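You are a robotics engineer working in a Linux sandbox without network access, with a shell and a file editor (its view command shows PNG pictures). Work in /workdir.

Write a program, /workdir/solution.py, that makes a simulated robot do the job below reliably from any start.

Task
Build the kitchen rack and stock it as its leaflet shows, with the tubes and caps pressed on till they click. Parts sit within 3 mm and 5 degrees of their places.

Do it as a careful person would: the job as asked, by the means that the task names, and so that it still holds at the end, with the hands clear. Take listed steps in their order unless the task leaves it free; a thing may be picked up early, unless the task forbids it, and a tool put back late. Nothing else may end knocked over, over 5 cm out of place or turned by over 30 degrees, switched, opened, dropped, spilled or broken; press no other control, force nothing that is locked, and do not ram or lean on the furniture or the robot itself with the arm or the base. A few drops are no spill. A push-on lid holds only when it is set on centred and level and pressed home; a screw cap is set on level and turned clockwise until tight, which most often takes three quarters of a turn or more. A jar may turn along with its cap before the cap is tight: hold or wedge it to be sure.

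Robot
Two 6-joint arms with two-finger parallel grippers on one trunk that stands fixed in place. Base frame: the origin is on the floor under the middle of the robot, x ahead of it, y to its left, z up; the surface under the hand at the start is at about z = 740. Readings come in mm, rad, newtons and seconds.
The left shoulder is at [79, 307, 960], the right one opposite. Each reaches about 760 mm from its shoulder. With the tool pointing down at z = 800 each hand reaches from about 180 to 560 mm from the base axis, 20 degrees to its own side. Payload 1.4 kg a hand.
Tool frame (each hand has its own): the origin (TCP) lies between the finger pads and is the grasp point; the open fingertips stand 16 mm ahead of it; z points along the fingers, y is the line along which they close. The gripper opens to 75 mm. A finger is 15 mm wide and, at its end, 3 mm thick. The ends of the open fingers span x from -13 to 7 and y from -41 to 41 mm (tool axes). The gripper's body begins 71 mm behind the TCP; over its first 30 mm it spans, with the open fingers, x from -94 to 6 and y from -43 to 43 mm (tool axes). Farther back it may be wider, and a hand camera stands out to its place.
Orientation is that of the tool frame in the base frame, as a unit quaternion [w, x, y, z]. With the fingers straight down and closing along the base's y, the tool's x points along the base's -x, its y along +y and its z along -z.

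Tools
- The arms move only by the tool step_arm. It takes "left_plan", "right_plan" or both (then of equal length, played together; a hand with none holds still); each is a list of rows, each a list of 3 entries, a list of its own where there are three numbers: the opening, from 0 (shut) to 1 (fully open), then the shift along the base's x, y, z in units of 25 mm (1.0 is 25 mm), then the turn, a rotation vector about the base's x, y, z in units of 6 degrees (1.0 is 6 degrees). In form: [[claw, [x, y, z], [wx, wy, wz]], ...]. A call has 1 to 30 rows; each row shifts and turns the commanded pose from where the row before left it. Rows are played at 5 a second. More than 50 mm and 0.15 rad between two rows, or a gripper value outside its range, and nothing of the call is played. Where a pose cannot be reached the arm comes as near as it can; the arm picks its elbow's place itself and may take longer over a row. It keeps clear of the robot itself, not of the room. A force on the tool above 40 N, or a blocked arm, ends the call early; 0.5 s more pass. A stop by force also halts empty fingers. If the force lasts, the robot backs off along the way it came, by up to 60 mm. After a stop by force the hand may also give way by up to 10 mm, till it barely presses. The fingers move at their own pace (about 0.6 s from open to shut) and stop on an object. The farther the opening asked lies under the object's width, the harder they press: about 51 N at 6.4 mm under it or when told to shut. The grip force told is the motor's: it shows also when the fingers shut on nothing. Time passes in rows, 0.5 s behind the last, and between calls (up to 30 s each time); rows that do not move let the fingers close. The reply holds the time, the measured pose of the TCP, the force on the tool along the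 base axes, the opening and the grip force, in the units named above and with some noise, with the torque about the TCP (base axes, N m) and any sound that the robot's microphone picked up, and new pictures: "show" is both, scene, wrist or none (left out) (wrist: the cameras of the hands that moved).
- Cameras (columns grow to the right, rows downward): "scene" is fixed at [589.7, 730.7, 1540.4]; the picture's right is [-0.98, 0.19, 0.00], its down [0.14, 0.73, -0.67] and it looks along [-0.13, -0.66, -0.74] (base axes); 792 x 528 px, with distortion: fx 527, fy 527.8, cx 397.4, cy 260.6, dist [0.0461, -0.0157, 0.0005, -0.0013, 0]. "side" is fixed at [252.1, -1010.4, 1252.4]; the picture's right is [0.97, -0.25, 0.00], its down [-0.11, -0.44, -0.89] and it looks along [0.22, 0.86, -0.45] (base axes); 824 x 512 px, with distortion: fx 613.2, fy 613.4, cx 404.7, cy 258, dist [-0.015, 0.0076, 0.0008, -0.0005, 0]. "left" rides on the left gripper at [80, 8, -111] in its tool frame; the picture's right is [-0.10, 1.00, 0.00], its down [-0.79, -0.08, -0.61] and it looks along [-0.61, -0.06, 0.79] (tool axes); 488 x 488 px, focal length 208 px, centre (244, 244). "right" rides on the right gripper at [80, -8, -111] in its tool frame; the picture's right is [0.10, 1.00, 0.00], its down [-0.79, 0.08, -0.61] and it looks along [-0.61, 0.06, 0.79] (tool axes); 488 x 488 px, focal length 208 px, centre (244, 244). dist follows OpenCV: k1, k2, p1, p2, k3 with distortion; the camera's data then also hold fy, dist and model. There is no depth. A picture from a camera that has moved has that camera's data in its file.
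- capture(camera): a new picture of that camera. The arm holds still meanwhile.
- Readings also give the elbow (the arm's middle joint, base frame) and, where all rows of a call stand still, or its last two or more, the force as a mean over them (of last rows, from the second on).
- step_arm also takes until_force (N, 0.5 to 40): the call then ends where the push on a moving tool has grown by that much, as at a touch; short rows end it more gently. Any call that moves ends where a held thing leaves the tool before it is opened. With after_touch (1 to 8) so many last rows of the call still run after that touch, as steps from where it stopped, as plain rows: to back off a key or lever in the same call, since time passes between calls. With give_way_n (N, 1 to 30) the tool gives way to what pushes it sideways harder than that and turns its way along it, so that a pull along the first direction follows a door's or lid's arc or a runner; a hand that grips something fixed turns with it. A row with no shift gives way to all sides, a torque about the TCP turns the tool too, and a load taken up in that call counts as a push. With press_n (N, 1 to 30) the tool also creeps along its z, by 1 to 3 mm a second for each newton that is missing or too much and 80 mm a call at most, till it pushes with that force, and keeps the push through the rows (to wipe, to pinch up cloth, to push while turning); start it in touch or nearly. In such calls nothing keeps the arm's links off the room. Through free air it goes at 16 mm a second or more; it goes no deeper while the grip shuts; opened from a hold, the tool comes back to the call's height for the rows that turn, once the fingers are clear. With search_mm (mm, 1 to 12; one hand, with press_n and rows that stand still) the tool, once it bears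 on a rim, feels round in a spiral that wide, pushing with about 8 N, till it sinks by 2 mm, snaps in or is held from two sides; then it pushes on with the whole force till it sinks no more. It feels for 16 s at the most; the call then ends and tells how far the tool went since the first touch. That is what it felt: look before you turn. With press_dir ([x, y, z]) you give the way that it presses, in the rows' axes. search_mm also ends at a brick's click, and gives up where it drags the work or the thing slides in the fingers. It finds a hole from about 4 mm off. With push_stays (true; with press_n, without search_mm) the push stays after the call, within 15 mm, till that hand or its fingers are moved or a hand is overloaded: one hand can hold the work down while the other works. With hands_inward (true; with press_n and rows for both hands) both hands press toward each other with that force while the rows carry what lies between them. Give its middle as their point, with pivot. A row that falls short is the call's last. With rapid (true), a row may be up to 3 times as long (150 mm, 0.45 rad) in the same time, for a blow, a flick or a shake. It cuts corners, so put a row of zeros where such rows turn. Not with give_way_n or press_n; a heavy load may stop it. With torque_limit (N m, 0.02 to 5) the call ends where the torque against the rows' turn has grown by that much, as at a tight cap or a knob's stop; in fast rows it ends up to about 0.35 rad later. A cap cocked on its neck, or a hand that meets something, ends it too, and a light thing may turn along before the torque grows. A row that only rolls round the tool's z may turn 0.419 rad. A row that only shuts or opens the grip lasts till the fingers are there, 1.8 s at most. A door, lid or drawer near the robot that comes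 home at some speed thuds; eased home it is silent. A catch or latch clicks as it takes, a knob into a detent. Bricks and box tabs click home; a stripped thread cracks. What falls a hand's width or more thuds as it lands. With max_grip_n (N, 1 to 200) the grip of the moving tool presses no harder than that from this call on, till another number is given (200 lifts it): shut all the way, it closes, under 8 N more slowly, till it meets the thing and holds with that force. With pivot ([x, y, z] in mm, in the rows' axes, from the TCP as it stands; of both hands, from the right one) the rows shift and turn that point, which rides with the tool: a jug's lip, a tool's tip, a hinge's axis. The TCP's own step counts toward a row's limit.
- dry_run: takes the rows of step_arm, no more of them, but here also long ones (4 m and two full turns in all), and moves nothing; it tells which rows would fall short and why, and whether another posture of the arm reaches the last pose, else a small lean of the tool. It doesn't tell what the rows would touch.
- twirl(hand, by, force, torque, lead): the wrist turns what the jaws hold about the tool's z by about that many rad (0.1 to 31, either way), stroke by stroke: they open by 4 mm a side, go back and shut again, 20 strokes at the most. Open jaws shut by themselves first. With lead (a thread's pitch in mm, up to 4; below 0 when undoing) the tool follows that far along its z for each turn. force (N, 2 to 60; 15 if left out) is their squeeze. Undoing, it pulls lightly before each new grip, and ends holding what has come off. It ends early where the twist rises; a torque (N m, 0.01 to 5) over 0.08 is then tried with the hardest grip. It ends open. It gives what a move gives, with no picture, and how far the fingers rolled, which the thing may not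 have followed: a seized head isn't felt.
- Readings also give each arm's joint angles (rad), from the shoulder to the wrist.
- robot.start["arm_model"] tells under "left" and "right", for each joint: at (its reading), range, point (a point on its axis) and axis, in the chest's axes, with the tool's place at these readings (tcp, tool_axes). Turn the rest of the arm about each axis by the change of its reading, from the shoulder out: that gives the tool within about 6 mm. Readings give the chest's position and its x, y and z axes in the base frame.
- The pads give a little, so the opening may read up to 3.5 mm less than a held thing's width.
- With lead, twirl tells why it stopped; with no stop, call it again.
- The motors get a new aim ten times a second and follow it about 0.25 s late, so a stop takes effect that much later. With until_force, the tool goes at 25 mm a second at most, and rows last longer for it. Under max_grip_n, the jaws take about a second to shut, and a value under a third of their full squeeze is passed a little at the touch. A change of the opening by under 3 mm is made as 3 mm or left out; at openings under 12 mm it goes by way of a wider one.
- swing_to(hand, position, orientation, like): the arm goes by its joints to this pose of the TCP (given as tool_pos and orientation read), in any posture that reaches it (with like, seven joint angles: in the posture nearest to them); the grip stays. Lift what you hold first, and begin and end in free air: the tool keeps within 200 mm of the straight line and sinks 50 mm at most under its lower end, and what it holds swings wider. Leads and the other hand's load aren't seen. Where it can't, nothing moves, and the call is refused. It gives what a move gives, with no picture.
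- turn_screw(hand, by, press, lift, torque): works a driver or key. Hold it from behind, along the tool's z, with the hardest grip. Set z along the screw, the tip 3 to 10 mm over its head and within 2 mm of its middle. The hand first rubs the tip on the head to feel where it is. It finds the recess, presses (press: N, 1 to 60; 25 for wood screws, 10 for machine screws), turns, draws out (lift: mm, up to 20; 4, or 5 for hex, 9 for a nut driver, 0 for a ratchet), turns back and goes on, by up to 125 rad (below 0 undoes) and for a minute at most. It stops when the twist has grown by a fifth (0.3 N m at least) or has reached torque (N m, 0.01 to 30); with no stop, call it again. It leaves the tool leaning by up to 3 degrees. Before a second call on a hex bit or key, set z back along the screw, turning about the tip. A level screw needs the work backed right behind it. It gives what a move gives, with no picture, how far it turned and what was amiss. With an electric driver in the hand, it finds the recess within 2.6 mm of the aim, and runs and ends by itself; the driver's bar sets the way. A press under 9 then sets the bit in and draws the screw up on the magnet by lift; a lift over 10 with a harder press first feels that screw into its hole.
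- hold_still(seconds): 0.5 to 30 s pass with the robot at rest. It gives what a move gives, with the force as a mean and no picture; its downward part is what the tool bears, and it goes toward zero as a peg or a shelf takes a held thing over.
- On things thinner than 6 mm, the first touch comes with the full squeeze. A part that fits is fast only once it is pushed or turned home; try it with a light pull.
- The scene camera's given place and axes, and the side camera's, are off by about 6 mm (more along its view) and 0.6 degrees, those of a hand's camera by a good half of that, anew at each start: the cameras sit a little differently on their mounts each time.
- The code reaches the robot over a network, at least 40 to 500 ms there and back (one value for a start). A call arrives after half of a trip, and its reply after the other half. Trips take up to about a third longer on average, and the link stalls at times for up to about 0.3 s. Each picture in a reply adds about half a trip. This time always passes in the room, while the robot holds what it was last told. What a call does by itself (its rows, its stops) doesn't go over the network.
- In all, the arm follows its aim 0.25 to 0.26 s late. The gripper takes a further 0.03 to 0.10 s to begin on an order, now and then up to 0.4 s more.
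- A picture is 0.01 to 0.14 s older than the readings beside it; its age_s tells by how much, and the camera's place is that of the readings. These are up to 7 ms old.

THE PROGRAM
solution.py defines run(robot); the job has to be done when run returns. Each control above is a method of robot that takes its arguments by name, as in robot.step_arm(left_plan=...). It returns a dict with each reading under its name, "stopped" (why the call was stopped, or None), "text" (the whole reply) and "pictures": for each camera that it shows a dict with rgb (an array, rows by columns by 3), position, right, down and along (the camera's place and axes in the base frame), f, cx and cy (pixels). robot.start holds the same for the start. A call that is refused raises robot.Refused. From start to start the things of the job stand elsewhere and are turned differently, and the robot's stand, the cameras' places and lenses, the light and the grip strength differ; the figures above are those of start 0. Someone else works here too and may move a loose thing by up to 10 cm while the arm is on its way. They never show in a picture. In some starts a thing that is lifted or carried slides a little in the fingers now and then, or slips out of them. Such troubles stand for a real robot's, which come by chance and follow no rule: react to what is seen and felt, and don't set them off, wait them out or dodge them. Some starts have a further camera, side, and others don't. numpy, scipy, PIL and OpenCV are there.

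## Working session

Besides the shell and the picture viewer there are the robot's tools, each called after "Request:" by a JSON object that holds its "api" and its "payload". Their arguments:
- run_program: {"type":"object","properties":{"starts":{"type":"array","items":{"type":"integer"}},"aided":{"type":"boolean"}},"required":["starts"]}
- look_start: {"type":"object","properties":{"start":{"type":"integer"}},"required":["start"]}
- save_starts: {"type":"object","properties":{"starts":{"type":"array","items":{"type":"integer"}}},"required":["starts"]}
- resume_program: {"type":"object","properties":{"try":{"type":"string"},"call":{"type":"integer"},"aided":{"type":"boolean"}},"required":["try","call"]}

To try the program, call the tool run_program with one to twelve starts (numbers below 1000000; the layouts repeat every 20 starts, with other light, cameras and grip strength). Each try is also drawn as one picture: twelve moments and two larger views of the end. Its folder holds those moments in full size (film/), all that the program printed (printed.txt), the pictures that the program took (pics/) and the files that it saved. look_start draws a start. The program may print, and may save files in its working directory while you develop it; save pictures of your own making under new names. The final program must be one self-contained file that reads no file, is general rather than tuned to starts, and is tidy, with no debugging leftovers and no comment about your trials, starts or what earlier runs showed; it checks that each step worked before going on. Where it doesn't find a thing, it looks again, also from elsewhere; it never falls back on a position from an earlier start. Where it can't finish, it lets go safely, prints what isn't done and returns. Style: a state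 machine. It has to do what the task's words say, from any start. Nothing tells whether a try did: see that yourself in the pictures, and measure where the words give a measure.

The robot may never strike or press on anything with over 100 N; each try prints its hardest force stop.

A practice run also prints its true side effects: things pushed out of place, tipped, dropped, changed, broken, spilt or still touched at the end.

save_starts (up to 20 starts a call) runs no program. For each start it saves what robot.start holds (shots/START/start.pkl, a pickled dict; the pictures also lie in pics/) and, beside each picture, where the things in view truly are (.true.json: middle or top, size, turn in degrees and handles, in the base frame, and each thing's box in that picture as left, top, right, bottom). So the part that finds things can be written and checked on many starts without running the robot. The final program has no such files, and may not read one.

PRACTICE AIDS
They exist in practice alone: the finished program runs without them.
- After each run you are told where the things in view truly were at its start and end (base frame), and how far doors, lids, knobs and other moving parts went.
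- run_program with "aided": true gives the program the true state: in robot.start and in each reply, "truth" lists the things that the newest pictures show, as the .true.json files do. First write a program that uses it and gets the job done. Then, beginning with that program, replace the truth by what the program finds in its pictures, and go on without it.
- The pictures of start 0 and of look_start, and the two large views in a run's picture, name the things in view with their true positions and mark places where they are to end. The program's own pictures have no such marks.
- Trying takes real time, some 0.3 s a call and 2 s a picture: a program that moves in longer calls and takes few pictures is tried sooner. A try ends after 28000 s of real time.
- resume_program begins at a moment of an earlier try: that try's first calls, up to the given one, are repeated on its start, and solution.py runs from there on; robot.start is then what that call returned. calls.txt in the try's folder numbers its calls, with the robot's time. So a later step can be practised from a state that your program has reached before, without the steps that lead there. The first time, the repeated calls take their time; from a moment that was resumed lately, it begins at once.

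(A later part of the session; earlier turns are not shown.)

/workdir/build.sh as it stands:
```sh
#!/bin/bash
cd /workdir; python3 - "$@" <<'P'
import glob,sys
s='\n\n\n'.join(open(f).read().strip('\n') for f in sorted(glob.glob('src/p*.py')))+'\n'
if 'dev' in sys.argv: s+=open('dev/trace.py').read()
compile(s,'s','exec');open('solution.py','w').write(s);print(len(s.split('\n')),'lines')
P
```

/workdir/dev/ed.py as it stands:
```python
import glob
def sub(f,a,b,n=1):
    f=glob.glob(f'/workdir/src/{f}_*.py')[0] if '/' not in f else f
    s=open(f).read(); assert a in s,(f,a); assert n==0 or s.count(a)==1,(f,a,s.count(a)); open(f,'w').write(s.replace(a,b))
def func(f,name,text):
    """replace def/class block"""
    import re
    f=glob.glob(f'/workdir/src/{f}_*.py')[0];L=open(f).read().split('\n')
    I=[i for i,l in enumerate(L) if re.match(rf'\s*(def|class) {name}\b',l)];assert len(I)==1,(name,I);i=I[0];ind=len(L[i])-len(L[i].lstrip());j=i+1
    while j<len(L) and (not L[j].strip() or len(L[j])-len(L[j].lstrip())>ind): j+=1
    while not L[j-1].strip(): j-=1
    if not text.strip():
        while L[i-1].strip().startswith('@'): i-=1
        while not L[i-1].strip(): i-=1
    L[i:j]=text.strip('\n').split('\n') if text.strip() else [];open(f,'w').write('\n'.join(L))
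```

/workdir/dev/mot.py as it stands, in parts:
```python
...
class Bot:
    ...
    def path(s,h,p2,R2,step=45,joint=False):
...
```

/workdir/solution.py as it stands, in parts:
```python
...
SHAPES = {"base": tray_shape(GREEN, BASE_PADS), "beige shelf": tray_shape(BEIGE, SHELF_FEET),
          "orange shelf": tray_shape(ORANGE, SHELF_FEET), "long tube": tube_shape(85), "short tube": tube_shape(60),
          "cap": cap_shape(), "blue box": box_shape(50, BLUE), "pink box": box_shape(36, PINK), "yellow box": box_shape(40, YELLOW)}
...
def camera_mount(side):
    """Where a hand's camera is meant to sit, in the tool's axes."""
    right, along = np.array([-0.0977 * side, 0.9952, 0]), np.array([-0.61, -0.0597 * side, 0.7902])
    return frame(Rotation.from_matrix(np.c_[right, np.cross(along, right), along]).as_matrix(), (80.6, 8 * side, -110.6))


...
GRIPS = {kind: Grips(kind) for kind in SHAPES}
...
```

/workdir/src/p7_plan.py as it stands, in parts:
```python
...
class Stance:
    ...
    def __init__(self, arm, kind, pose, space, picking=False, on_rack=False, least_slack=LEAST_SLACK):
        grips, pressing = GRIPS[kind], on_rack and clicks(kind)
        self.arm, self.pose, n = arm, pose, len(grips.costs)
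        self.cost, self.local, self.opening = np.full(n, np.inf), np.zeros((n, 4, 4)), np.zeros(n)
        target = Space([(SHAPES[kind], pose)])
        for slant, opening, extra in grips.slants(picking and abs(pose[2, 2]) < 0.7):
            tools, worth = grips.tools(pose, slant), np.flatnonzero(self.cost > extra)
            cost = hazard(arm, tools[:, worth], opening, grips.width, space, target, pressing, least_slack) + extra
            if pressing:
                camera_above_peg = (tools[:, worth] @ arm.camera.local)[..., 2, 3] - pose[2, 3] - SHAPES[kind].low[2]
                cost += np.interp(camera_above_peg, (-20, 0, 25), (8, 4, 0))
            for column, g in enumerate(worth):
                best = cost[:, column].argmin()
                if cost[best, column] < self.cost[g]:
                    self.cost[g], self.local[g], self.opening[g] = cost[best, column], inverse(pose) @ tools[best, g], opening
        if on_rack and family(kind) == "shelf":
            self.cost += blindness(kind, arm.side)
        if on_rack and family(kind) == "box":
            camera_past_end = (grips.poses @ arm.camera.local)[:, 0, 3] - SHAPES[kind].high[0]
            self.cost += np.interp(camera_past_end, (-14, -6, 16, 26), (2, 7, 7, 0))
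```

```bash
cd /workdir; cat src/p8_skills.py src/p9_job.py
```

```text
# ---------------------------------------------------------------- handling the parts

BETWEEN_PADS = np.array([1, 0, 1, 0, 1, 0])
IN_HAND = np.array([1.0, 0.25, 1.0, 0.4 * DEG, 1.0 * DEG, 0.4 * DEG])
SLIDE = np.array([4.0, 0.2, 4.0, 0.5 * DEG, 5 * DEG, 0.5 * DEG])
SLIDES = [Slip(0.35 * SLIDE, 0.05), Slip(SLIDE, 0.1), *(Slip(SLIDE, 0.14, turn) for turn in (14, -14, 28, -28))]
LONG_SLIDES = [Slip(SLIDE * (2.5, 1, 2.5, 1, 1, 1), 0.2)]
MOST_SLIDE = 16 * DEG
RACK_SLIPS = [Slip(spread(8, 0, 0, 5), 0.25)]
BOX_GRIP, FULL_GRIP = 14, 200
PRESS_FORCES = (9, 16, 21, 26, 30, 34, 38, 42, 46, 52, 58)


class Handler(Scout):
    """Takes, carries, fits and tows parts, and checks each time that it worked."""

    def __init__(self, robot):
        super().__init__(robot)
        self.way_back = None

    def confirm(self, arm, part):
        """Looks whether a part and its neighbours still lie where they did, and measures them; grazing views are left out."""
        picture, kind, before = self.look(arm), part.kind, part.place
        near = [p for p in self.loose if norm(p.place - part.place) < p.shape.radius + part.shape.radius + 90
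                and (p is part or unit(picture.camera.place - p.middle)[2] > 0.3)]
        seen = {p: self.review(picture, p) for p in sorted(near, key=lambda p: (p.shape.shiny, -p.shape.radius))}
        if seen[part] is False or not set(seen) <= set(self.parts) or part.kind != kind or norm(part.place - before) > 18:
            raise Trouble(f"things have moved around the {kind}")
        return seen[part]

    def holds(self, arm):
        width = GRIPS[arm.held.kind].width
        return max(width - 4.5, 1.0) < arm.opening < width + 3.5

    def take(self, move):
        """Grips a part and lifts it."""
        arm, part, grip = move.arm, move.part, GRIPS[move.part.kind].poses[move.grip]
        self.park(self.other(arm))
        self.travel(arm, moved(part.pose @ move.hold, Z * HOVER), move.opening)
        part.loosen(lying_doubt(part.kind, part.pose, 3, 3))
        seen = self.confirm(arm, part)
        if arm.joints(moved(part.pose @ move.hold, np.outer((0, 22), Z)))[1].min() < LEAST_SLACK - 2:
            raise Trouble(f"the {part.kind} is out of reach")
        self.approach(arm, moved(part.pose @ move.hold, Z * 22))
        if not (self.confirm(arm, part) or seen):
            part.sightings = 1
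            raise Trouble(f"the {part.kind} can't be made out")
        lay, tool = part.pose, part.pose @ move.hold
        self.approach(arm, tool)
        self.settle(arm, tool)
        gentle = family(part.kind) == "box"
        self.play(arm, claw=0, hold=7 if gentle else 3, max_grip_n=BOX_GRIP if gentle else FULL_GRIP)
        doubt = adjoint(inverse(arm.pose)) @ (part.jacobian() - arm.jacobian())
        self.belief.replace(part.at, adjoint(grip) @ (doubt * BETWEEN_PADS[:, None]))
        part.local, part.parent = nudge(twist_of(inverse(arm.pose) @ tool) * BETWEEN_PADS) @ inverse(grip), arm
        part.loosen(IN_HAND, grip)
        arm.held, self.way_back = part, move._replace(rest=lay, turn=frame(), release=move.opening, tray=None)
        if not self.holds(arm):
            raise Trouble(f"the grip on the {part.kind} failed")
        self.approach(arm, moved(arm.pose, Z * HOVER), step=10)
        self.watch(move, [])

    def watch(self, move, marks):
        """Measures the held part, which may have slid, and the things that it is guided by."""
        arm, part, grip = move.arm, move.part, GRIPS[move.part.kind].poses[move.grip]
        picture = self.look(arm)
        if not self.holds(arm):
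            raise Trouble(f"the {part.kind} slipped out")
        self.measure(picture, part, SLIDES + LONG_SLIDES * (not part.shape.small), grip @ shift(z=FINGERTIP / 2))
        if norm(twist_of(part.local @ grip)[3:]) > MOST_SLIDE:
            raise Trouble(f"the {part.kind} has turned in the fingers")
        return [self.measure(picture, mark, RACK_SLIPS * (mark is move.tray)) for mark in marks]

    def marks(self, move):
        """The parts of the rack that show where a move is to end."""
        if move.tray is None:
            return []
        below = [] if move.tray.parent is None else [move.tray.parent]
        return [move.tray] + below + [p for p in self.carried_by(move.tray) if p is not move.part]

    def over(self, move, height):
        """The tool's pose with the held part this far above its goal, and as far beyond it, seen from the camera, as the move asks."""
        goal = move.goal if move.tray is None else move.tray.pose @ shift(*move.place)
        tool = goal @ move.turn @ inverse(move.part.local)
        across = unit(np.cross(tool[:3, 1], Z))
        return moved(tool, Z * height - move.beyond * across * np.sign(across @ tool[:3, :3] @ move.arm.camera.local[:3, 3]))

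    def miss(self, move):
        """The way from its goal to the held part."""
        return (move.part.pose - self.over(move, 0) @ move.part.local)[:3, 3]

    def bring(self, move):
        """Carries the held part to just above its goal, and lines it up there by sight."""
        self.travel(move.arm, self.over(move, HOVER))
        self.watch(move, self.marks(move))
        if move.tray is not None:
            self.line_up(move)

    def line_up(self, move):
        """Always comes from above, in short steps, since the hand strays whenever its joints turn round."""
        arm, low = move.arm, 6 if family(move.part.kind) == "box" else 16
        for _ in range(3):
            seen = []
            for steps in (16, 10), (6, 3):
                for above in steps:
                    self.approach(arm, self.over(move, low + above))
                seen += self.watch(move, self.marks(move))
            if not any(seen):
                self.bumped = True
                raise Trouble("the rack is not where it stood")
            if norm(self.miss(move)[:2]) < 2.5:
                break
        for above in np.linspace(1.5, 0, 5):
            self.approach(arm, self.over(move, low + above), hold=2)
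            if norm(self.miss(move)[:2]) < 0.8:
                break

    def slide_in(self, move, heights, guided=-np.inf):
        """Lowers the held part by short steps till it meets something, and tells how high it then is.

        Each step is aimed anew, but from the height at which a peg or tube guides it."""
        arm, free = move.arm, move.arm.force[2]
        for height in heights:
            left = self.miss(move)[2]
            if left > height + 1.5 or height > 10:
                self.approach(arm, self.over(move, height) if left > guided else moved(arm.pose, Z * (height - left)), hold=2)
            if self.miss(move)[2] > height + (1.5 if arm.force[2] > free + 9 else 6):
                break
        return self.miss(move)[2]

    def pushing(self, arm, command, point, force):
        """The command that adds a downward force at a point of the tool."""
        return link_frames(arm.side, bearing_down(arm.side, joints_for(arm.side, command)[0], point, force))[-1]

    def press_on(self, move):
        """Slides a tube or cap over its peg and presses harder and harder till it clicks, unless it sticks or has missed the peg."""
        arm = move.arm
        self.sounds.clear()
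        left = self.slide_in(move, (14, 12, 9, 5, 2), 11)
        light = arm.command if left < 7 else arm.reading
        pushes = [self.pushing(arm, light, move.part.local[:3, 3], force) for force in PRESS_FORCES if left < 7]
        while pushes and not self.reaches(arm, pushes):
            pushes.pop()
        for force, push in zip(PRESS_FORCES, pushes):
            if self.clicked() or norm((push - arm.reading)[:3, 3]) > MOST_LEAD:
                break
            self.play(arm, blend(arm.command, push, 2), hold=2)
            left = self.miss(move)[2]
            if left < 0 and norm(self.miss(move)) > 6 + force / 2:
                self.bumped = True
                break
        self.play(arm, blend(arm.command, light, 3), hold=2)
        self.rack.loosen(spread(1.5, 0.1, 0.02, 0.7))
        home = self.clicked() or (left < 5 and self.is_fast(move))
        if home and self.miss(move)[2] > 3:
            self.approach(arm, self.over(move, 0), hold=1)
        return home

    def is_fast(self, move):
        """Tries a part that gave no click with a short pull; if it is fast all the same, its tray rises with it."""
        arm, tray = move.arm, move.tray
        for _ in range(3):
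            if self.miss(move)[2] < 7:
                self.approach(arm, moved(arm.pose, Z * (9 - self.miss(move)[2])), hold=2)
        picture = self.look(arm)
        self.measure(picture, move.part)
        rise = self.miss(move)[2]
        with self.belief.on_trial():
            tray.local = tray.local @ shift(z=rise)
            tray.loosen(spread(2, 1.5, 1.5, 1), shift(*move.place))
            fit = Fit(picture, tray, self.screens(tray))
            fit.accept()
            return fit.quality > 0.35 and self.miss(move)[2] < 0.42 * rise

    def clicked(self):
        return "snap" in "".join(self.sounds)

    def lower(self, move, tolerance=np.inf):
        """Lowers a tray or a box, or a small part that goes on the table, till it rests; a box is not pressed, or it would slide."""
        if move.tray is None:
            self.approach(move.arm, self.over(move, 13))
            self.settle(move.arm, self.over(move, 13), 2.0)
            return self.slide_in(move, (8, 4, 1, -1)) < 8
        if family(move.part.kind) == "shelf":
            return self.slide_in(move, (13, 11, 8, 4, -1, -1), 9) < 5
        return self.slide_in(move, (4, 2, 0.5, 1.5)) < 5 and norm(self.miss(move)[:2]) < tolerance

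    def release(self, move):
        """Lets go of the part at its goal, draws back and looks whether it is there."""
        arm, part = move.arm, move.part
        self.play(arm, claw=move.release, hold=3, max_grip_n=FULL_GRIP)
        arm.held = None
        if move.tray is None:
            part.put(move.rest, lying_doubt(part.kind, move.rest, 4, 3))
        else:
            doubt = {"box": spread(2, 0.2, 0.05, 1.5), "shelf": spread(0.7, 2, 1, 0.4)}.get(family(part.kind), spread(0.3, 0.7, 0.4, 0.01))
            part.put(shift(*move.place) @ move.turn, doubt, move.tray)
        self.approach(arm, moved(arm.pose, Z * HOVER))
        picture = self.look(arm)
        if move.tray is None:
            self.review(picture, part)
        for thing in self.marks(move) + [part] * (move.tray is not None):
            self.measure(picture, thing, RACK_SLIPS * (thing is move.tray))

    def in_place(self, move):
        """Whether a part that was let go on the rack sits well within what the task allows."""
        miss = twist_of(inverse(shift(*move.place) @ move.turn) @ move.part.local)
        return clicks(move.part.kind) or (norm(miss[:2]) < 2.0 and abs(miss[2]) < 3 and norm(miss[3:]) < 3 * DEG)

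    def set_down(self, arm):
        """Lowers what a hand holds right where it is, and lets go."""
        lowest = apply(arm.held.pose, arm.held.shape.corners)[:, 2].min()
        self.glide(arm, moved(arm.pose, Z * (TABLE_Z - lowest)), step=6, until_force=12)
        self.play(arm, claw=arm.opening + 16, hold=3)
        arm.held = None
        self.glide(arm, moved(arm.pose, Z * HOVER))

    def free_hand(self, arm):
        """Draws a hand up and away after a trouble; what it holds goes back to where it lay."""
        self.play(arm, hold=2)
        if arm.held is not None and not self.holds(arm):
            self.lose(arm.held)
            arm.held = None
            self.play(arm, claw=max(self.way_back.release, arm.opening + 10), hold=3, max_grip_n=FULL_GRIP)
        arm.command = arm.reading
        places, radii = arm.balls(arm.q, arm.opening, arm.load)
        if self.space(arm).gaps(places, radii).min() < 5 or (places[:, 2] - radii).min() < TRAVEL_FLOOR:
            self.glide(arm, moved(arm.pose, Z * 35))
        if arm.held is not None:
            self.put_back(self.way_back)

    def put_back(self, move):
        """Sets the held part down where it lay, with the hand turned as it was then, however the part has slid."""
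        held = move.rest @ move.hold @ move.part.local
        lay, hangs = (apply(pose, move.part.shape.corners)[:, 2].min() for pose in (move.rest, held))
        move = move._replace(goal=moved(held, Z * max(lay - hangs, 0)))
        self.travel(move.arm, self.over(move, HOVER))
        self.lower(move)
        self.release(move)

    def drag(self, tow):
        """Sets the shut fingers behind an edge of a part, slides it along and looks how far it came."""
        arm, part = tow.arm, tow.part
        self.park(self.other(arm))
        self.travel(arm, moved(part.pose @ tow.hook, Z * 30), 0)
        part.loosen(lying_doubt(part.kind, part.pose, 3, 3))
        self.confirm(arm, part)
        self.approach(arm, moved(part.pose @ tow.hook, Z * 10))
        self.confirm(arm, part)
        self.approach(arm, part.pose @ tow.hook, hold=1)
        start, count = arm.command, int(norm(tow.way) / 6) + 1
        way = tow.way + unit(tow.way) * 6
        rows = [self.pushing(arm, moved(start, way * k / count), FINGERTIP_POINT, 2) for k in range(count + 1)]
        if self.play(arm, rows, hold=1)["stopped"]:
            self.glide(arm, moved(arm.pose, Z * HOVER))
        else:
            self.play(arm, [moved(start, way - unit(way) * 4 + Z * up) for up in (5, 20, HOVER)])
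        found = self.relocate(self.look(arm), part, part, [*tow.swept[::-2], part.pose], lying_doubt(part.kind, part.pose, 10, 6))
        if self.carried_by(part):
            self.find_rack()
        else:
            part.sightings = 1 + found
# ---------------------------------------------------------------- the state machine

MOST_TROUBLES, MOST_MOVES = 30, 70


class Job:
    """Each state is a method that does its work, checks it and returns the next state."""

    def __init__(self, robot):
        self.robot, self.cell, self.plan = robot, None, None
        self.move, self.unfound = None, set()
        self.overviews = self.troubles = self.moves = 0

    def run(self):
        state = self.look_around
        while state is not None:
            state = self.step(state)

    def step(self, state):
        try:
            return state()
        except (Trouble, self.robot.Refused) as trouble:
            print(f"{state.__name__}: {trouble}")
            self.troubles += 1
            return self.recover if self.troubles < MOST_TROUBLES else self.give_up

    def look_around(self):
        self.cell = Handler(self.robot)
        self.plan, self.overviews = Planner(self.cell), self.overviews + 1
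        agreed = self.cell.overview(self.cell.arms[1 - self.overviews % 2])
        return self.find_parts if agreed or self.overviews > 2 else self.look_around

    def find_parts(self):
        self.cell.survey()
        self.cell.map_table()
        self.unfound = set(self.cell.lacking())
        return self.choose

    def choose(self):
        step = self.plan.next_step()
        if step is None:
            return self.finish
        if not self.unfound.issuperset(self.cell.lacking()):
            return self.find_parts
        if "base" in self.unfound or all(p.kind != step[0] for p in self.plan.stock):
            self.troubles += MOST_TROUBLES // 4
            raise Trouble("not found: " + ", ".join(sorted(self.unfound)))
        self.move, self.moves = self.plan.next_move(), self.moves + 1
        if self.moves > MOST_MOVES:
            return self.give_up
        if self.move is None:
            for part in self.plan.stock:
                if part.kind == step[0]:
                    part.sightings = 1
                    part.loosen(lying_doubt(part.kind, part.pose, 10, 8))
            self.troubles += 2
            raise Trouble(f"no way to bring a {step[0]}")
        return self.tow if isinstance(self.move, Tow) else self.take

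    def tow(self):
        self.cell.drag(self.move)
        self.plan.note_failure(self.move)
        self.move = None
        return self.choose

    def take(self):
        self.cell.take(self.move)
        return self.bring

    def bring(self):
        self.cell.bring(self.move)
        return self.fit

    def fit(self):
        cell, move = self.cell, self.move
        pressed = move.tray is not None and clicks(move.part.kind)
        aims = (0,) if move.tray is None else AIMS if pressed else (0, 0, 0)
        for attempt, beyond in enumerate(aims):
            move = move._replace(beyond=beyond)
            if attempt:
                cell.line_up(move)
            if cell.press_on(move) if pressed else cell.lower(move, 1.4 + 0.5 * attempt):
                return self.release
        raise Trouble(f"the {move.part.kind} does not go home")

    def release(self):
        move = self.move
        self.cell.release(move)
        if move.tray is not None and not self.cell.in_place(move):
            move.part.put(move.part.pose, spread(4, 3, 0.5, 2))
            raise Trouble(f"the {move.part.kind} is off its place")
        self.move = None
        return self.choose

    def recover(self):
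        cell = self.cell
        if self.move is not None:
            self.plan.note_failure(self.move)
            self.move = None
        for arm in cell.arms:
            cell.free_hand(arm)
        if cell.bumped:
            cell.find_rack()
        return self.find_parts

    def finish(self):
        for arm in self.cell.arms:
            self.cell.park(arm)
        print("The rack is built and stocked.")

    def give_up(self):
        cell = self.cell
        for arm in cell.arms:
            with contextlib.suppress(Trouble, cell.robot.Refused):
                cell.free_hand(arm)
            with contextlib.suppress(Trouble, cell.robot.Refused):
                if arm.held is not None:
                    cell.set_down(arm)
                cell.park(arm)
        undone = [f"{len(places)} x {step[0]}" for step in STEPS if (places := self.plan.open_places(*step))]
        print("Not done: " + ", ".join(undone) if undone else "The rack is built and stocked.")


def run(robot):
    Job(robot).run()
```

```bash
cd /workdir/dev; python3 - <<'E'
from ed import *
sub('p7','camera_past_end = (grips.poses @ arm.camera.local)[:, 0, 3] - SHAPES[kind].high[0]','camera_past_end = np.abs((grips.poses @ arm.camera.local)[:, 0, 3]) - SHAPES[kind].high[0]')
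E
cd ..; ./build.sh; cd dev; cat sim1.py | head -60; python3 - <<'E'
import sys; sys.path.insert(0,'..')
import solution as S, numpy as np, itertools
for kind in ('blue box','pink box','yellow box'):
    g=S.GRIPS[kind]; c=np.abs((g.poses@S.camera_mount('left'))[:,0,3])-S.SHAPES[kind].high[0]
    print(kind,S.SHAPES[kind].high)
    for i,(l,a) in enumerate(itertools.product((-25, -12, 0, 12, 25, 35, 45, 52, 60), (0, -20, -45))):
        if a!=-45: print('  ',i,l,a,round(c[i]),round(g.costs[i],2),round(float(np.interp(c[i],(-14,-6,16,26),(2,7,7,0))),1),end=';')
    print()
E
```

```text
2582 lines
from sim0 import *
def sim(s,seed):
    c=world(s);P=Planner(c);t=time.time();out=[f'{s}/{seed}:'];rng=np.random.default_rng(seed);n=0;when=rng.integers(0,14) if seed else -1;bad=0
    while P.next_step() and n<45:
        m=P.next_move();n+=1
        if m is None:
            out.append('NONE:'+P.next_step()[0]);bad+=1
            if bad>2: break
            continue
        if n==1: out.append(f'site {P.site[:2,3]} {heading(P.site[:3,0])/DEG:.0f}')
        if isinstance(m,Tow):
            H=m.part.pose@m.hook;out.append(f'TOW{m.part.kind[:2]}{m.arm.name[0].upper()}(t{np.degrees(np.arccos(-H[2,2])):.0f} sl{m.arm.joints(H)[1]:.0f} l{norm(m.way):.0f})');m.part.local=m.swept[-1];continue
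        if n-1==when:
            for _ in range(200):
                a=rng.uniform(0,6.3);p=m.part;T=moved(p.pose,rng.uniform(60,100)*np.array([np.cos(a),np.sin(a),0]))
                if clearance(c.space(without=[p]),p.shape,T)>8 and on_grid(c.to_edge,T[None,:3,3])[0]>p.shape.radius and apply(T,p.shape.corners)[:,0].min()>210: p.local=T;out.append(f'*{p.kind[:2]}{T[:2,3].round()}');break
            continue
        if m.tray is None: m.part.local=m.rest;out.append(f'>{m.part.kind[:2]}{m.arm.name[0].upper()}{m.cost:.0f}')
        else: m.part.local=shift(*m.place);m.part.parent=m.tray;h=(m.goal@m.turn@GRIPS[m.part.kind].poses[m.grip]@m.arm.camera.local)[2,3]-m.goal[2,3]-m.part.shape.low[2];out.append(f'{m.arm.name[0].upper()}{m.cost+m.goal[0,3]/100:.0f}'+(f'(h{h:.0f})' if h<25 and clicks(m.part.kind) else ''))
    cv2.imwrite(f'/tmp/sim{s:02d}.png',plot(c,s=s))
    print(*out,'OK' if not P.next_step() else 'FAILED',f'{time.time()-t:.0f}s',flush=True)
seed=int(sys.argv[1])
for s in map(int,sys.argv[2:]): sim(s,seed and seed+s)Traceback (most recent call last):
  File "<stdin>", line 4, in <module>
  File "/workdir/dev/../solution.py", line 942, in camera_mount
    right, along = np.array([-0.0977 * side, 0.9952, 0]), np.array([-0.61, -0.0597 * side, 0.7902])
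                             ~~~~~~~~^~~~~~
TypeError: can't multiply sequence by non-int of type 'float'
```

```bash
cd /workdir; cat src/p7z_planner.py
```

```text
# ---------------------------------------------------------------- deciding what to move where

Move = collections.namedtuple("Move", "cost part arm grip hold opening goal turn release tray place rest beyond", defaults=[None, 0])
Tow = collections.namedtuple("Tow", "cost part arm handle hook way swept")
FINGERTIP_POINT = np.array([1, 0, FINGERTIP])
HARD = 13


def shoulder(arm):
    return np.array([60, 300 * arm.side, TABLE_Z])


def remoteness(arms, places):
    return np.min([norm((places - shoulder(arm))[..., :2]) for arm in arms], 0)


def cheapest(moves):
    return min((move for move in moves if np.isfinite(move.cost)), key=lambda move: move.cost, default=None)


def site_cost(sites):
    """How hard it is for the arms to reach the corners of a rack that stands at these poses."""
    pegs, sideways = apply(sites, PEGS)[..., 0], np.abs(sites[:, 1, 3])
    return (np.maximum(275 - pegs.min(1), 0) / 20 + np.maximum(pegs.max(1) - 460, 0) / 25
            + np.maximum(sideways + 0.8 * pegs.max(1) - 465, 0) / 20 + sideways / 150)


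def ways_to_set(part):
    """Poses in which to let go of a part on the table, each with the pose that it settles in; the usual one first.

    A cap is turned over in steps of a quarter, each a little short, since the hand can't lean any farther."""
    toppled = part.kind == "cap" and part.pose[2, 2] < 0.7
    return [(on_table(part.kind, spin(1, tilt * DEG) @ frame(rest[:3, :3])), rest)
            for rest in ways_to_lie(part.kind)[:None if part.raised or toppled else 1] for tilt in ((0, 15, -15) if toppled else (0,))]


def handles(part, rack):
    """Points on a part's top edge by which it can be slid along, each with the way that it then goes; in the part's axes.

    Among the ways of a small part are those along the rack's walls, against which it may have rolled."""
    shape, up = part.shape, part.pose[2, :3]
    if family(part.kind) == "box":
        a, b, top = shape.high
        return [(np.array(edge), s * way) for s in (1, -1)
                for edge, way in [((-s * a, 0, top), X)] + [((along, -s * b, top), Y) for along in np.linspace(-78, 78, 7)]]
    if not shape.small:
        a, b = np.array(TRAY_HALF) - TRAY_WALL
        return [(np.array(edge), s * way) for s in (1, -1)
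                for edge, way in [((s * a, 0, TRAY_RIM), X)] + [((along, s * b, TRAY_RIM), Y) for along in (-50, 0, 50)]]
    ways = (inverse(part.pose) @ rack.pose @ spin(2, np.arange(12) * np.pi / 6))[:, :3, 0]
    if part.kind == "cap":
        return [(shape.middle + (up - way) * CAP_RADIUS, way) for way in ways]
    faces = [Z, -Z, np.cross(up, Z), np.cross(Z, up)] * (not part.upright)
    return [(up * TUBE_RADIUS - face * (shape.corners @ face).max(), ways[(ways @ face).argmax()]) for face in faces]


def dragged(shape, pose, point, step, count):
    """The poses of a part that is slid along by one of its points."""
    poses, c2 = [], (0.92 * shape.radius) ** 2
    for _ in range(count):
        p = (pose[:3, :3] @ point) * (1, 1, 0) * (not shape.small)
        v = (c2 * step + p * (p @ step)) / (c2 + p @ p)
        pose = frame(p=pose[:3, 3] + v) @ spin(2, np.cross(p, v)[2] / c2) @ frame(pose[:3, :3])
        poses.append(pose)
    return np.array(poses)


def best_hook(arm, whole, edge, way, space):
    """How to set the shut fingers behind an edge of a part, or over it, to slide it and its load: the effort and the tool's pose."""
    at, fine = apply(whole[0].pose, edge[None])[0], 1 + whole[0].shape.small
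    azimuth, tilt, roll, depth = (a.ravel() for a in np.meshgrid(
        np.linspace(-90, 90, 8 * fine - 3) * DEG, np.array([5, 25, 40, 50, 55, 60, 65, 70]) * DEG, np.arange(0, 360, 90 / fine) * DEG, (6, 2)))
    turns = aimed(heading(at - shoulder(arm)) + azimuth, tilt) @ spin(2, roll)
    hooked = turns[:, :3, 2] @ -unit(way) > 0.55
    tips = np.where(hooked[:, None], turns[:, :3, 2] * 9 / np.sin(tilt)[:, None] - Z, -8 * unit(way) - depth[:, None] * Z)
    hooks = frame(p=at + tips) @ turns @ shift(*-FINGERTIP_POINT)
    q, slack = arm.joints(moved(hooks, np.vstack([np.linspace(0 * way, way, 4), 15 * Z, 30 * Z])[:, None]))
    effort = (np.maximum(tilt / DEG - 50, 0) / 4 + np.abs(azimuth) + (6 - depth) / 2 + 2 * hooked * np.cos(roll) ** 2
              + np.interp(slack.min(0), (2, 8, 20), (6, 3, 0)))
    room = np.where(slack.min(0) > 2, 20.0, 0)
    for stage, joints in enumerate(q):
        if not (able := room > 7.5).any():
            break
        places, radii = arm.balls(joints[able], 0)
        tip = radii < 6
        gaps = np.minimum(space.gaps(places, radii, within=25), places[..., 2] - radii - TABLE_Z) + 6 * tip
        if stage == 0:
            gaps *= Space([(whole[0].shape, whole[0].pose)]).gaps(places, radii, within=5) + 9 * tip * hooked[able, None] > 0.5
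        if stage in (0, 4, 5):
            gaps = np.minimum(gaps, Space([(p.shape, p.pose) for p in whole[1:]]).gaps(places, radii, within=25))
        room[able] = np.minimum(room[able], gaps.min(1))
    effort += np.where(room > 7.5, (20 - room) / 5, np.inf)
    return effort.min(), hooks[effort.argmin()]


class Planner:
    """Works out the next move from where the parts are."""

    def __init__(self, cell):
        self.cell, self.site, self.failures = cell, None, collections.Counter()
        self.slot_stances, self.checked, self.bad_sites = {}, {}, []

    def part(self, kind):
        return next(p for p in self.cell.parts if p.kind == kind)

    @property
    def stock(self):
        """The parts that are yet to go on the rack."""
        return [p for p in self.cell.loose if p.kind != "base" and p.sure]

    def open_places(self, kind, tray, places):
        taken = [p.local[:3, 3] for p in self.cell.parts if p.kind == kind and p.parent is not None]
        return [place for place in places if all(norm(place - t) > 30 for t in taken)]

    def next_step(self):
        return next((step for step in STEPS if self.open_places(*step)), None)

    def pickings(self, part, space=None, pose=None, least_slack=LEAST_SLACK):
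        space, pose = space or self.cell.space(without=[part]), part.pose if pose is None else pose
        return [Stance(arm, part.kind, pose, space, picking=True, least_slack=least_slack) for arm in self.cell.arms]

    def gripping_cost(self, part, space=None, pose=None, least_slack=LEAST_SLACK):
        return min((picking.cost + GRIPS[part.kind].costs / 2).min() + self.failures[part, picking.arm] * (pose is None)
                   for picking in self.pickings(part, space, pose, least_slack))

    def join(self, part, picking, placing, tray=None, place=None):
        """The best move that takes a part and sets it down in one grip; what has failed before costs more."""
        grips = GRIPS[part.kind]
        cost = picking.cost + placing.cost + grips.costs + [3 * self.failures[part, picking.arm, g] for g in range(len(grips.costs))]
        g = cost.argmin()
        return Move(cost[g] + self.failures[part, picking.arm] + self.cell.idle(picking.arm), part, picking.arm, g,
                    picking.local[g], picking.opening[g], placing.pose, placing.local[g] @ inverse(grips.poses[g]), placing.opening[g], tray, place)

    def choose_site(self):
        """A place that both arms reach well, with few parts on it and room behind it."""
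        base = self.part("base")
        x, y, turn = np.meshgrid(np.arange(340, 481, 10), np.arange(-140, 141, 10), (-10, 0, 10, 80, 90, 100))
        sites = (shift(x, y) @ spin(2, turn * DEG) @ ways_to_lie("base")[0]).reshape(-1, 4, 4)
        cost = site_cost(sites)
        for site in self.bad_sites:
            cost += np.interp(norm(sites[:, :3, 3] - site[:3, 3]), (30, 90), (6, 0))
        for part in self.stock:
            gap = (base.shape.distance(apply(inverse(sites) @ part.pose, part.shape.balls[:, :3])) - part.shape.balls[:, 3]).min(1)
            cost += np.interp(gap, (18, 22, 70), (2, 0.9, 0)) * (1 + 3 * (family(part.kind) == "shelf"))
        self.settle_on(sites[cost.argmin()])

    def settle_on(self, site):
        """Notes how the arms can reach each place in a rack that stands there."""
        self.site, self.checked = site, {}
        for kind, poses in rack_at(site).items():
            others = [[s for s in rack_before(site, kind) if norm(s[1][:3, 3] - pose[:3, 3]) > 1] for pose in poses]
            self.slot_stances[kind] = [[Stance(arm, kind, pose, Space(solids + [(ROBOT_STAND, frame())]), on_rack=True)
                                        for arm in self.cell.arms] for pose, solids in zip(poses, others)]

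    def fetching_cost(self, part, pose):
        """How hard it will be to bring a part from this pose to its worst place, with the rack as high as it is by then."""
        order = [step[0] for step in STEPS]
        gone = [p for p in self.cell.parts if p is part or p not in self.stock or order.index(p.kind) <= order.index(part.kind)]
        pickings = self.pickings(part, self.cell.space(without=gone, more=[rack_outline(self.site, part.kind)]), pose, 16)
        return max(min((a.cost + b.cost + GRIPS[part.kind].costs).min() for a, b in zip(pickings, placings))
                   for placings in self.slot_stances[part.kind])

    def awkward(self):
        """The parts that have to be brought closer or into the open before the rack grows."""
        for part in self.stock:
            if part not in self.checked or norm(self.checked[part][0] - part.place) > 8:
                self.checked[part] = part.place, self.fetching_cost(part, part.pose)
        return [p for p in self.stock if self.checked[p][1] > HARD or p.raised]

    def in_the_way(self, shape, poses, margin):
        """The loose parts that a solid at these poses would come close to."""
        return [p for p in self.stock if clearance(Space([(p.shape, p.pose)]), shape, poses, margin).min() < margin]

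    def put_aside(self, part, keep_free=()):
        """A move to a free spot from which the part can later be fetched; None if there is none."""
        pickings = [p for p in self.pickings(part) if np.isfinite(p.cost).any()]
        return next(filter(None, (self.find_spot(part, pickings, *way, keep_free) for way in ways_to_set(part))), None)

    def find_spot(self, part, pickings, held, rest, keep_free):
        cell, shape = self.cell, part.shape
        space = cell.space(without=[part], more=[(SHAPES["base"], self.site), *keep_free])
        usual = np.allclose(rest, ways_to_lie(part.kind)[0])
        halfway = not usual and (part.raised or part.pose[2, 2] < -0.7)
        turns = (0, 35, -35, 90) if part.kind != "cap" else (0,) if usual else (0, 180, 90, -90)
        spots, options = TABLE_GRID[8:60:3, ::3].reshape(-1, 3), []
        elsewhere = norm((spots - part.place)[:, :2]) > 25
        spots = spots[elsewhere & (on_grid(cell.to_edge, spots) > shape.radius + 35)]
        for picking, turn in itertools.product(pickings, np.array(turns) * DEG):
            away = spots - shoulder(picking.arm)
            near = (norm(away) > 250) & (norm(away) < 560) & (np.abs(heading(away)) < 65 * DEG)
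            places = frame(p=spots[near] * (1, 1, 0)) @ spin(2, heading(away[near]) + turn)
            room = clearance(space, shape, places @ rest, 80)
            from_rack = clearance(Space([(SHAPES["base"], self.site)]), shape, places @ rest, 130)
            cost = ((80 - room) / 10 + (130 - from_rack) / 20 + np.maximum(norm(away[near]) - 430, 0) / 40 + 3 * usual * abs(np.sin(turn))
                    + norm(spots[near] - part.place) / 200 + picking.cost.min() + cell.idle(picking.arm))
            options += [(c, picking, place) for c, r, place in zip(cost, room, places) if r > 18]
        tried, moves = [], []
        for cost, picking, place in sorted(options, key=lambda option: option[0]):
            if len(tried) < 40 and len(moves) < 4 and all(norm((place - t)[:3] * (40, 40, 40, 1)).sum() > 45 for t in tried):
                tried.append(place)
                move = self.join(part, picking, Stance(picking.arm, part.kind, place @ held, cell.space(without=[part])))
                if np.isfinite(move.cost) and (later := 0 if halfway else self.fetching_cost(part, place @ rest)) < HARD - 3:
                    moves.append(move._replace(cost=move.cost + cost + later, rest=place @ rest))
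        return cheapest(moves)

    def set_base(self):
        """The move that brings the base to its site, or makes room for that; None if there is none."""
        base, blockers = self.part("base"), self.in_the_way(SHAPES["base"], self.site[None], 18)
        if blockers:
            return self.clear_away(blockers)
        space = self.cell.space(without=[base])
        return cheapest(self.join(base, picking, Stance(picking.arm, "base", self.site, space))._replace(rest=self.site)
                        for picking in self.pickings(base)) or self.work_loose(base)

    def mount(self):
        """The best move for the leaflet's next step, far places first."""
        kind, tray, places = self.next_step()
        tray, moves = self.part(tray), []
        parts = [p for p in self.stock if p.kind == kind]
        pickings = [self.pickings(p) for p in parts]
        for place in self.open_places(kind, tray, places):
            goal = tray.pose @ shift(*place)
            for i, arm in enumerate(self.cell.arms):
                placing = Stance(arm, kind, goal, self.cell.space(without=parts[:len(parts) == 1]), on_rack=True)
                moves += [self.join(p, picking[i], placing, tray, place) for p, picking in zip(parts, pickings)]
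        return cheapest(move._replace(cost=move.cost - move.goal[0, 3] / 100 + 2 * self.failures[kind, tuple(move.place)],
                                      beyond=AIMS[0] * clicks(kind)) for move in moves)

    def sweeps(self, part, part_way):
        """Ways to slide a part well into reach, or part of that way, as (cost, handle's number, edge, step, poses)."""
        cell, shape, found = self.cell, part.shape, []
        fixed = Space(cell.solids([part] + self.stock * (not part.raised)))
        least, counts = min(clearance(fixed, shape, part.pose) - 2, 12), np.array([3, 5, 8, 11, 15, 20, 26])
        tools = inverse(part.pose) @ GRIPS[part.kind].tools(part.pose, frame()).reshape(-1, 4, 4)
        for handle, (edge, way) in enumerate(handles(part, cell.rack)):
            way = unit(part.pose[:3, :3] @ way * (1, 1, 0))
            if all(np.isinf(best_hook(arm, [part], edge, 10 * way, fixed)[0]) for arm in cell.arms):
                continue
            for aside in (0,) if shape.small else (-30, -15, 0, 15, 30):
                step = 10 * spin(2, aside * DEG)[:3, :3] @ way
                poses = dragged(shape, part.pose, edge, step, counts[-1])
                ends, free = poses[counts - 1], np.logical_and.accumulate(clearance(fixed, shape, poses) > least)[counts - 1]
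                nearer = remoteness(cell.arms, part.place) - remoteness(cell.arms, ends[:, :3, 3])
                useful = nearer > 20 if part_way else np.max([arm.joints(ends[:, None] @ tools)[1] for arm in cell.arms], (0, 2)) > 35
                askew = abs(np.cross(part.pose[:3, :3] @ edge, way)[2]) / 40 * (not shape.small) + (aside / 20) ** 2
                for i in np.flatnonzero(free & useful & (on_grid(cell.to_edge, ends[:, :3, 3]) > 30))[:4]:
                    cost = counts[i] / 3 + askew - part_way * nearer[i] / 10 + self.failures[part, handle]
                    found.append((cost, handle, edge, step, poses[:counts[i]]))
        return found

    def tow(self, part, sweeps, helps=lambda gone, end: True):
        """The best move that slides a part along one of the sweeps that help, or makes room for that; None if there is none."""
        cell, whole, tows = self.cell, self.cell.whole(part), []
        for cost, handle, edge, step, swept in sorted(sweeps, key=lambda sweep: sweep[0])[:80]:
            blockers = [p for p in self.in_the_way(part.shape, swept, 14) if p is not part and not part.raised
                        and np.diff(clearance(Space([(p.shape, p.pose)]), part.shape, np.r_[[part.pose], swept])).min() < -2]
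            if len(tows) < 6 and helps(whole + blockers, swept[-1]):
                for arm in cell.arms:
                    effort, hook = best_hook(arm, whole, edge, step * len(swept), Space(cell.solids(whole + blockers) + [(ROBOT_STAND, frame())]))
                    if np.isfinite(effort):
                        tows.append((Tow(cost + effort + 4 * len(blockers), part, arm, handle, inverse(part.pose) @ hook, step * len(swept), swept), blockers))
        moves = (self.clear_away(blockers, [(part.shape, pose) for pose in tow.swept[::-3]]) if blockers else tow
                 for tow, blockers in sorted(tows, key=lambda each: each[0].cost))
        return next(filter(None, moves), None)

    def shift_rack(self, part):
        """A move that pushes the whole rack away from a part that lies too close to it; None if that would not help."""
        def frees(gone, end):
            rack = [(p.shape, end @ inverse(base.pose) @ p.pose) for p in cell.whole(base)]
            return self.gripping_cost(part, cell.space(without=[part, *gone], more=rack)) < HARD - 3

        cell, base, sweeps = self.cell, self.cell.rack, []
        for (handle, way), count in itertools.product(enumerate((X, Y, -X, -Y)), range(4, 22, 3)):
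            edge, step = TRAY_RIM * Z - way * (*TRAY_HALF, 0), 10 * unit(base.pose[:3, :3] @ way * (1, 1, 0))
            swept = dragged(base.shape, base.pose, edge, step, count)
            if (cost := site_cost(swept[-1:])[0]) < 8:
                sweeps.append((cost + count / 6 + self.failures[base, handle], handle, edge, step, swept))
        return self.tow(base, sweeps, frees)

    def note_failure(self, move):
        if isinstance(move, Tow):
            self.failures.update({(move.part, move.handle): 2, move.part: 1})
        else:
            self.failures.update([(move.part, move.arm, move.grip), (move.part, move.arm)])
            if move.tray is not None:
                self.failures[move.part.kind, tuple(move.place)] += 1

    def clear_away(self, parts, keep_free=()):
        """The best move that puts one of these parts aside; None if there is none."""
        return next(filter(None, (self.put_aside(part, keep_free) for part in sorted(parts, key=lambda p: p.shape.radius))), None)

    def make_room(self, part, margin=35):
        return self.clear_away([p for p in self.in_the_way(part.shape, part.pose[None], margin) if p is not part], [(part.shape, part.pose)])

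    def work_loose(self, part):
        """A move after which a part that is hard to grip is less so; None if there is no need or no way.

        A grip near full stretch is put up with only after some tows."""
        slack = max(LEAST_SLACK, 12 - 2 * self.failures[part])
        if self.gripping_cost(part, least_slack=slack) < HARD:
            return None
        crowded = self.gripping_cost(part, Space([]), least_slack=slack) < HARD and not part.raised
        move = (crowded and self.make_room(part)) or self.tow(
            part, self.sweeps(part, False), lambda gone, end: self.gripping_cost(part, self.cell.space(without=gone), end, 25) < 6)
        return move or (self.tow(part, self.sweeps(part, True)) if np.isinf(self.gripping_cost(part, Space([]))) else None)

    def gather(self):
        """A move that brings an awkward part closer or into the open; None if there is no need or no way."""
        for part in sorted(self.awkward(), key=lambda p: (not p.raised, p.shape.radius)):
            if move := self.work_loose(part) or self.put_aside(part):
                return move
        return None

    def next_move(self):
        """What to do next; None if no way is seen."""
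        base = self.part("base")
        if self.site is None:
            self.choose_site()
        off_site = norm(base.place - self.site[:3, 3]) + 120 * norm(np.cross(base.pose[:3, 0], self.site[:3, 0]))
        if off_site > 35 and not self.cell.carried_by(base):
            move = self.set_base()
            if move is None:
                self.bad_sites.append(self.site)
                self.site = None
            return move
        if off_site > 8:
            self.settle_on(base.pose)
        needed = [p for p in self.stock if p.kind == self.next_step()[0]]
        reseat = family(needed[0].kind) == "box" and needed[0].raised
        move = (reseat and self.mount()) or self.gather() or self.mount()
        if move is None:
            self.checked.clear()
            remedies = self.make_room, functools.partial(self.make_room, margin=90), self.shift_rack
            move = self.gather() or next(filter(None, (remedy(p) for remedy in remedies for p in needed)), None)
        return move
```

```bash
cd /workdir/dev; export OMP_NUM_THREADS=1; python3 - <<'E'
import sys; sys.path.insert(0,'..')
import solution as S, numpy as np, itertools
for kind in ('blue box','pink box','yellow box'):
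    g=S.GRIPS[kind]; c=np.abs((g.poses@S.camera_mount(1))[:,0,3])-S.SHAPES[kind].high[0]
    print(kind,S.SHAPES[kind].high)
    for i,(l,a) in enumerate(itertools.product((-25, -12, 0, 12, 25, 35, 45, 52, 60), (0, -20, -45))):
        if a!=-45: print('  ',i,l,a,round(c[i]),round(g.costs[i],2),round(float(np.interp(c[i],(-14,-6,16,26),(2,7,7,0))),1),end=';')
    print()
E
(timeout 550 python3 sim1.py 0 0 1 2 3 4 5 6 7 8 9 > /tmp/a.txt 2>&1 &  timeout 550 python3 sim1.py 0 10 11 12 13 14 15 16 17 18 19 > /tmp/b.txt 2>&1; wait); cat /tmp/a.txt /tmp/b.txt | cut -c1-260
```

```text
blue box [90. 28. 50.]
   0 -25 0 -61 0.28 2.0;   1 -25 -20 -41 1.1 2.0;   3 -12 0 -32 0.13 2.0;   4 -12 -20 -12 0.96 3.4;   6 0 0 -7 0.0 6.6;   7 0 -20 13 0.83 7.0;   9 12 0 15 0.13 7.0;   10 12 -20 35 0.96 0.0;   12 25 0 33 0.28 0.0;   13 25 -20 53 1.1 0.0;   15 35 0 43 0.39 0.0;   16 35 -20 63 1.22 0.0;   18 45 0 49 0.5 0.0;   19 45 -20 69 1.33 0.0;   21 52 0 51 0.58 0.0;   22 52 -20 71 1.4 0.0;   24 60 0 49 0.67 0.0;   25 60 -20 69 1.49 0.0;
pink box [90. 28. 36.]
   0 -25 0 -61 0.28 2.0;   1 -25 -20 -41 1.1 2.0;   3 -12 0 -32 0.13 2.0;   4 -12 -20 -12 0.96 3.4;   6 0 0 -7 0.0 6.6;   7 0 -20 13 0.83 7.0;   9 12 0 15 0.13 7.0;   10 12 -20 35 0.96 0.0;   12 25 0 33 0.28 0.0;   13 25 -20 53 1.1 0.0;   15 35 0 43 0.39 0.0;   16 35 -20 63 1.22 0.0;   18 45 0 49 0.5 0.0;   19 45 -20 69 1.33 0.0;   21 52 0 51 0.58 0.0;   22 52 -20 71 1.4 0.0;   24 60 0 49 0.67 0.0;   25 60 -20 69 1.49 0.0;
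yellow box [90. 28. 40.]
   0 -25 0 -61 0.28 2.0;   1 -25 -20 -41 1.1 2.0;   3 -12 0 -32 0.13 2.0;   4 -12 -20 -12 0.96 3.4;   6 0 0 -7 0.0 6.6;   7 0 -20 13 0.83 7.0;   9 12 0 15 0.13 7.0;   10 12 -20 35 0.96 0.0;   12 25 0 33 0.28 0.0;   13 25 -20 53 1.1 0.0;   15 35 0 43 0.39 0.0;   16 35 -20 63 1.22 0.0;   18 45 0 49 0.5 0.0;   19 45 -20 69 1.33 0.0;   21 52 0 51 0.58 0.0;   22 52 -20 71 1.4 0.0;   24 60 0 49 0.67 0.0;   25 60 -20 69 1.49 0.0;
0/0: site [340. 140.] 90 >loL5 >loR12 >baL1 >shR8 >shR10 TOWyeR(t50 sl29 l80) >blL12 L1(h23) L3 R3 L6 L1 L2 R1(h24) R1 R4(h24) R9(h2) R2 R8 L3 R3 L3 R3 R3 OK 15s
1/0: site [370.  90.] 0 >shR8 >shL6 >loL7 >baL1 TOWyeL(t50 sl47 l80) L2 L3 L4 L5 L1 L2 L1 L2 R1 R2 R2 R2 L3 L3 R3 R3 L3 OK 14s
2/0: site [410.   0.] 90 >shR6 >shR8 >baR1 >caR9 TOWyeL(t50 sl33 l80) L1 L1 L1 L9 L1 L3 R1 R1 R3 R2 R2 R3 R3 L3 R3 L3 L3 OK 14s
3/0: site [340. -40.] 80 >shL5 >shR5 >baL1 >orR11 TOWyeL(t65 sl20 l260) L1 L1 L1 L8 L2 L4 R2 R1 L2 R3(h19) R2 R2 L3 R3 L3 L3 R3 OK 12s
4/0: site [370. -50.] 0 >caR5 >shL9 >shL13 >baR1 >loL11 TOWyeR(t40 sl25 l80) L1(h25) R1 L1 L1(h25) L1 L2 R1 L2 L2 R2 R2 R2 R3 L3 R3 R3 R2 OK 14s
5/0: site [350.   0.] 0 >shR4 >shR7 >loR6 >baL1 TOWcaR(t50 sl42 l30) >caL14 >piR8 TOWyeL(t50 sl44 l80) L1 R2 L1 L2 L1 L2 R1 R1 R3(h18) R1 R2 R3 L3 R3 L3 L3 L4 OK 16s
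6/0: site [370.  70.] 0 >piR6 >baL1 TOWyeL(t50 sl34 l80) L1 L1(h24) L1 L3 L1 L2 R2 R1 R3 R10 R2 R3 L3 L3 R3 L3 L3 OK 14s
7/0: site [370.  50.] 0 >shR8 >loR8 >baL1 >shR9 TOWyeL(t50 sl37 l110) L1 R1(h24) L2 L6 L1 L2 R2 R1 R2 R9(h2) R2 R2 R3 L3 R3 L3 L2 OK 13s
8/0: site [370.  20.] 0 >caL6 >shR7 >baL1 >shL11 >shR11 TOWyeL(t40 sl31 l80) >yeR16 >blL9 L1 L3 L3 >beL14 >loL18 L1 L1 L2 R2 L2 R5 R9 R2 R2 R3 L3 L3 L3 R1 OK 16s
9/0: site [380. -10.] 80 >caR7 >piR6 >baL1 TOWyeL(t40 sl23 l50) L1 R2 L2 L1 L1 L2 R1 L2 R1 R1 R2 R2 L3 R3 L3 R3 L4 OK 13s
10/0: site [ 340. -140.] 90 >shR4 >piR5 >baR1 >shR6 TOWyeL(t50 sl49 l50) L1 R1 L1 L3 L2 L4 R1 R1 L1 R3 R2 R2 R3 L3 L3 R6 L3 OK 14s
11/0: site [370.  80.] 0 >caL5 >shR13 >loR8 >baL1 TOWpiR(t50 sl111 l30) TOWyeL(t50 sl39 l80) L1 R2(h22) L1 L11 L1 L3 R2 R1 R2 R9(h11) R3 R10 L3 L3 L3 R3 L2 OK 16s
12/0: site [370. -40.] 0 >loL5 >baR1 >piR6 TOWyeL(t50 sl20 l80) L1 >beL14 L3 L1 L3 L2 L2 R1 >orR26 L2 R1 R5 R2 R2 R3 L3 R3 L3 L7 OK 15s
13/0: site [370.  70.] 0 >loL4 >baL1 >shR26 TOWyeL(t50 sl41 l80) L1 L1 L1 L3 L1 L2 L2 R2 R1 R5 R2 R3 R3 L3 R3 R6 L4 OK 12s
14/0: site [350. -60.] 80 >loR4 >piR8 >baL1 >shR19 TOWyeR(t50 sl21 l110) L1 R1 L1 R1(h24) L1 L2 R1 R1 R1 R4 R2 R2 L3 R3 L3 L6(h25) R2 OK 13s
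15/0: site [450. -60.] 90 >shR6 >baL1 >loR9 >piR6 TOWyeR(t50 sl39 l80) >yeR13 L1 R1 L1 R3(h25) L1 L2 R1 R2 L6 R11 R2 R3 R3 L3 R3 R5 R1 OK 17s
16/0: site [370. -20.] 0 >caR6 >caR6 >shR7 >baL1 >loL31 TOWyeL(t55 sl26 l80) L1 L2 L3 L2 L1 L2 R1 R2(h21) R1 R2 R2 R2 L3 R3 R3 L3 L4 OK 15s
17/0: site [390.   0.] 80 >shR5 >baL1 >caL8 TOWyeL(t50 sl34 l80) L1 L2 L1 L2 L1 L2 R1 R3 R1 R2 R2 R2 L3 L3 L3 L4 L3 OK 13s
18/0: site [370. -10.] 0 >shR6 >loL7 >baR1 TOWyeR(t50 sl22 l80) L1 L2 L1 L5(h22) L1 L2 R1 R2 R1 R3 R2 R2 L3 R3 L3 R3 R5 OK 15s
19/0: site [340.  80.] 90 >shR7 >loL5 >baL1 >caL6 TOWyeL(t50 sl43 l80) L1 L1 L1 L1 L1 L4 R1 R1 R2 R4 R2 R2 L3 L3 L3 L3 L3 OK 12s
```

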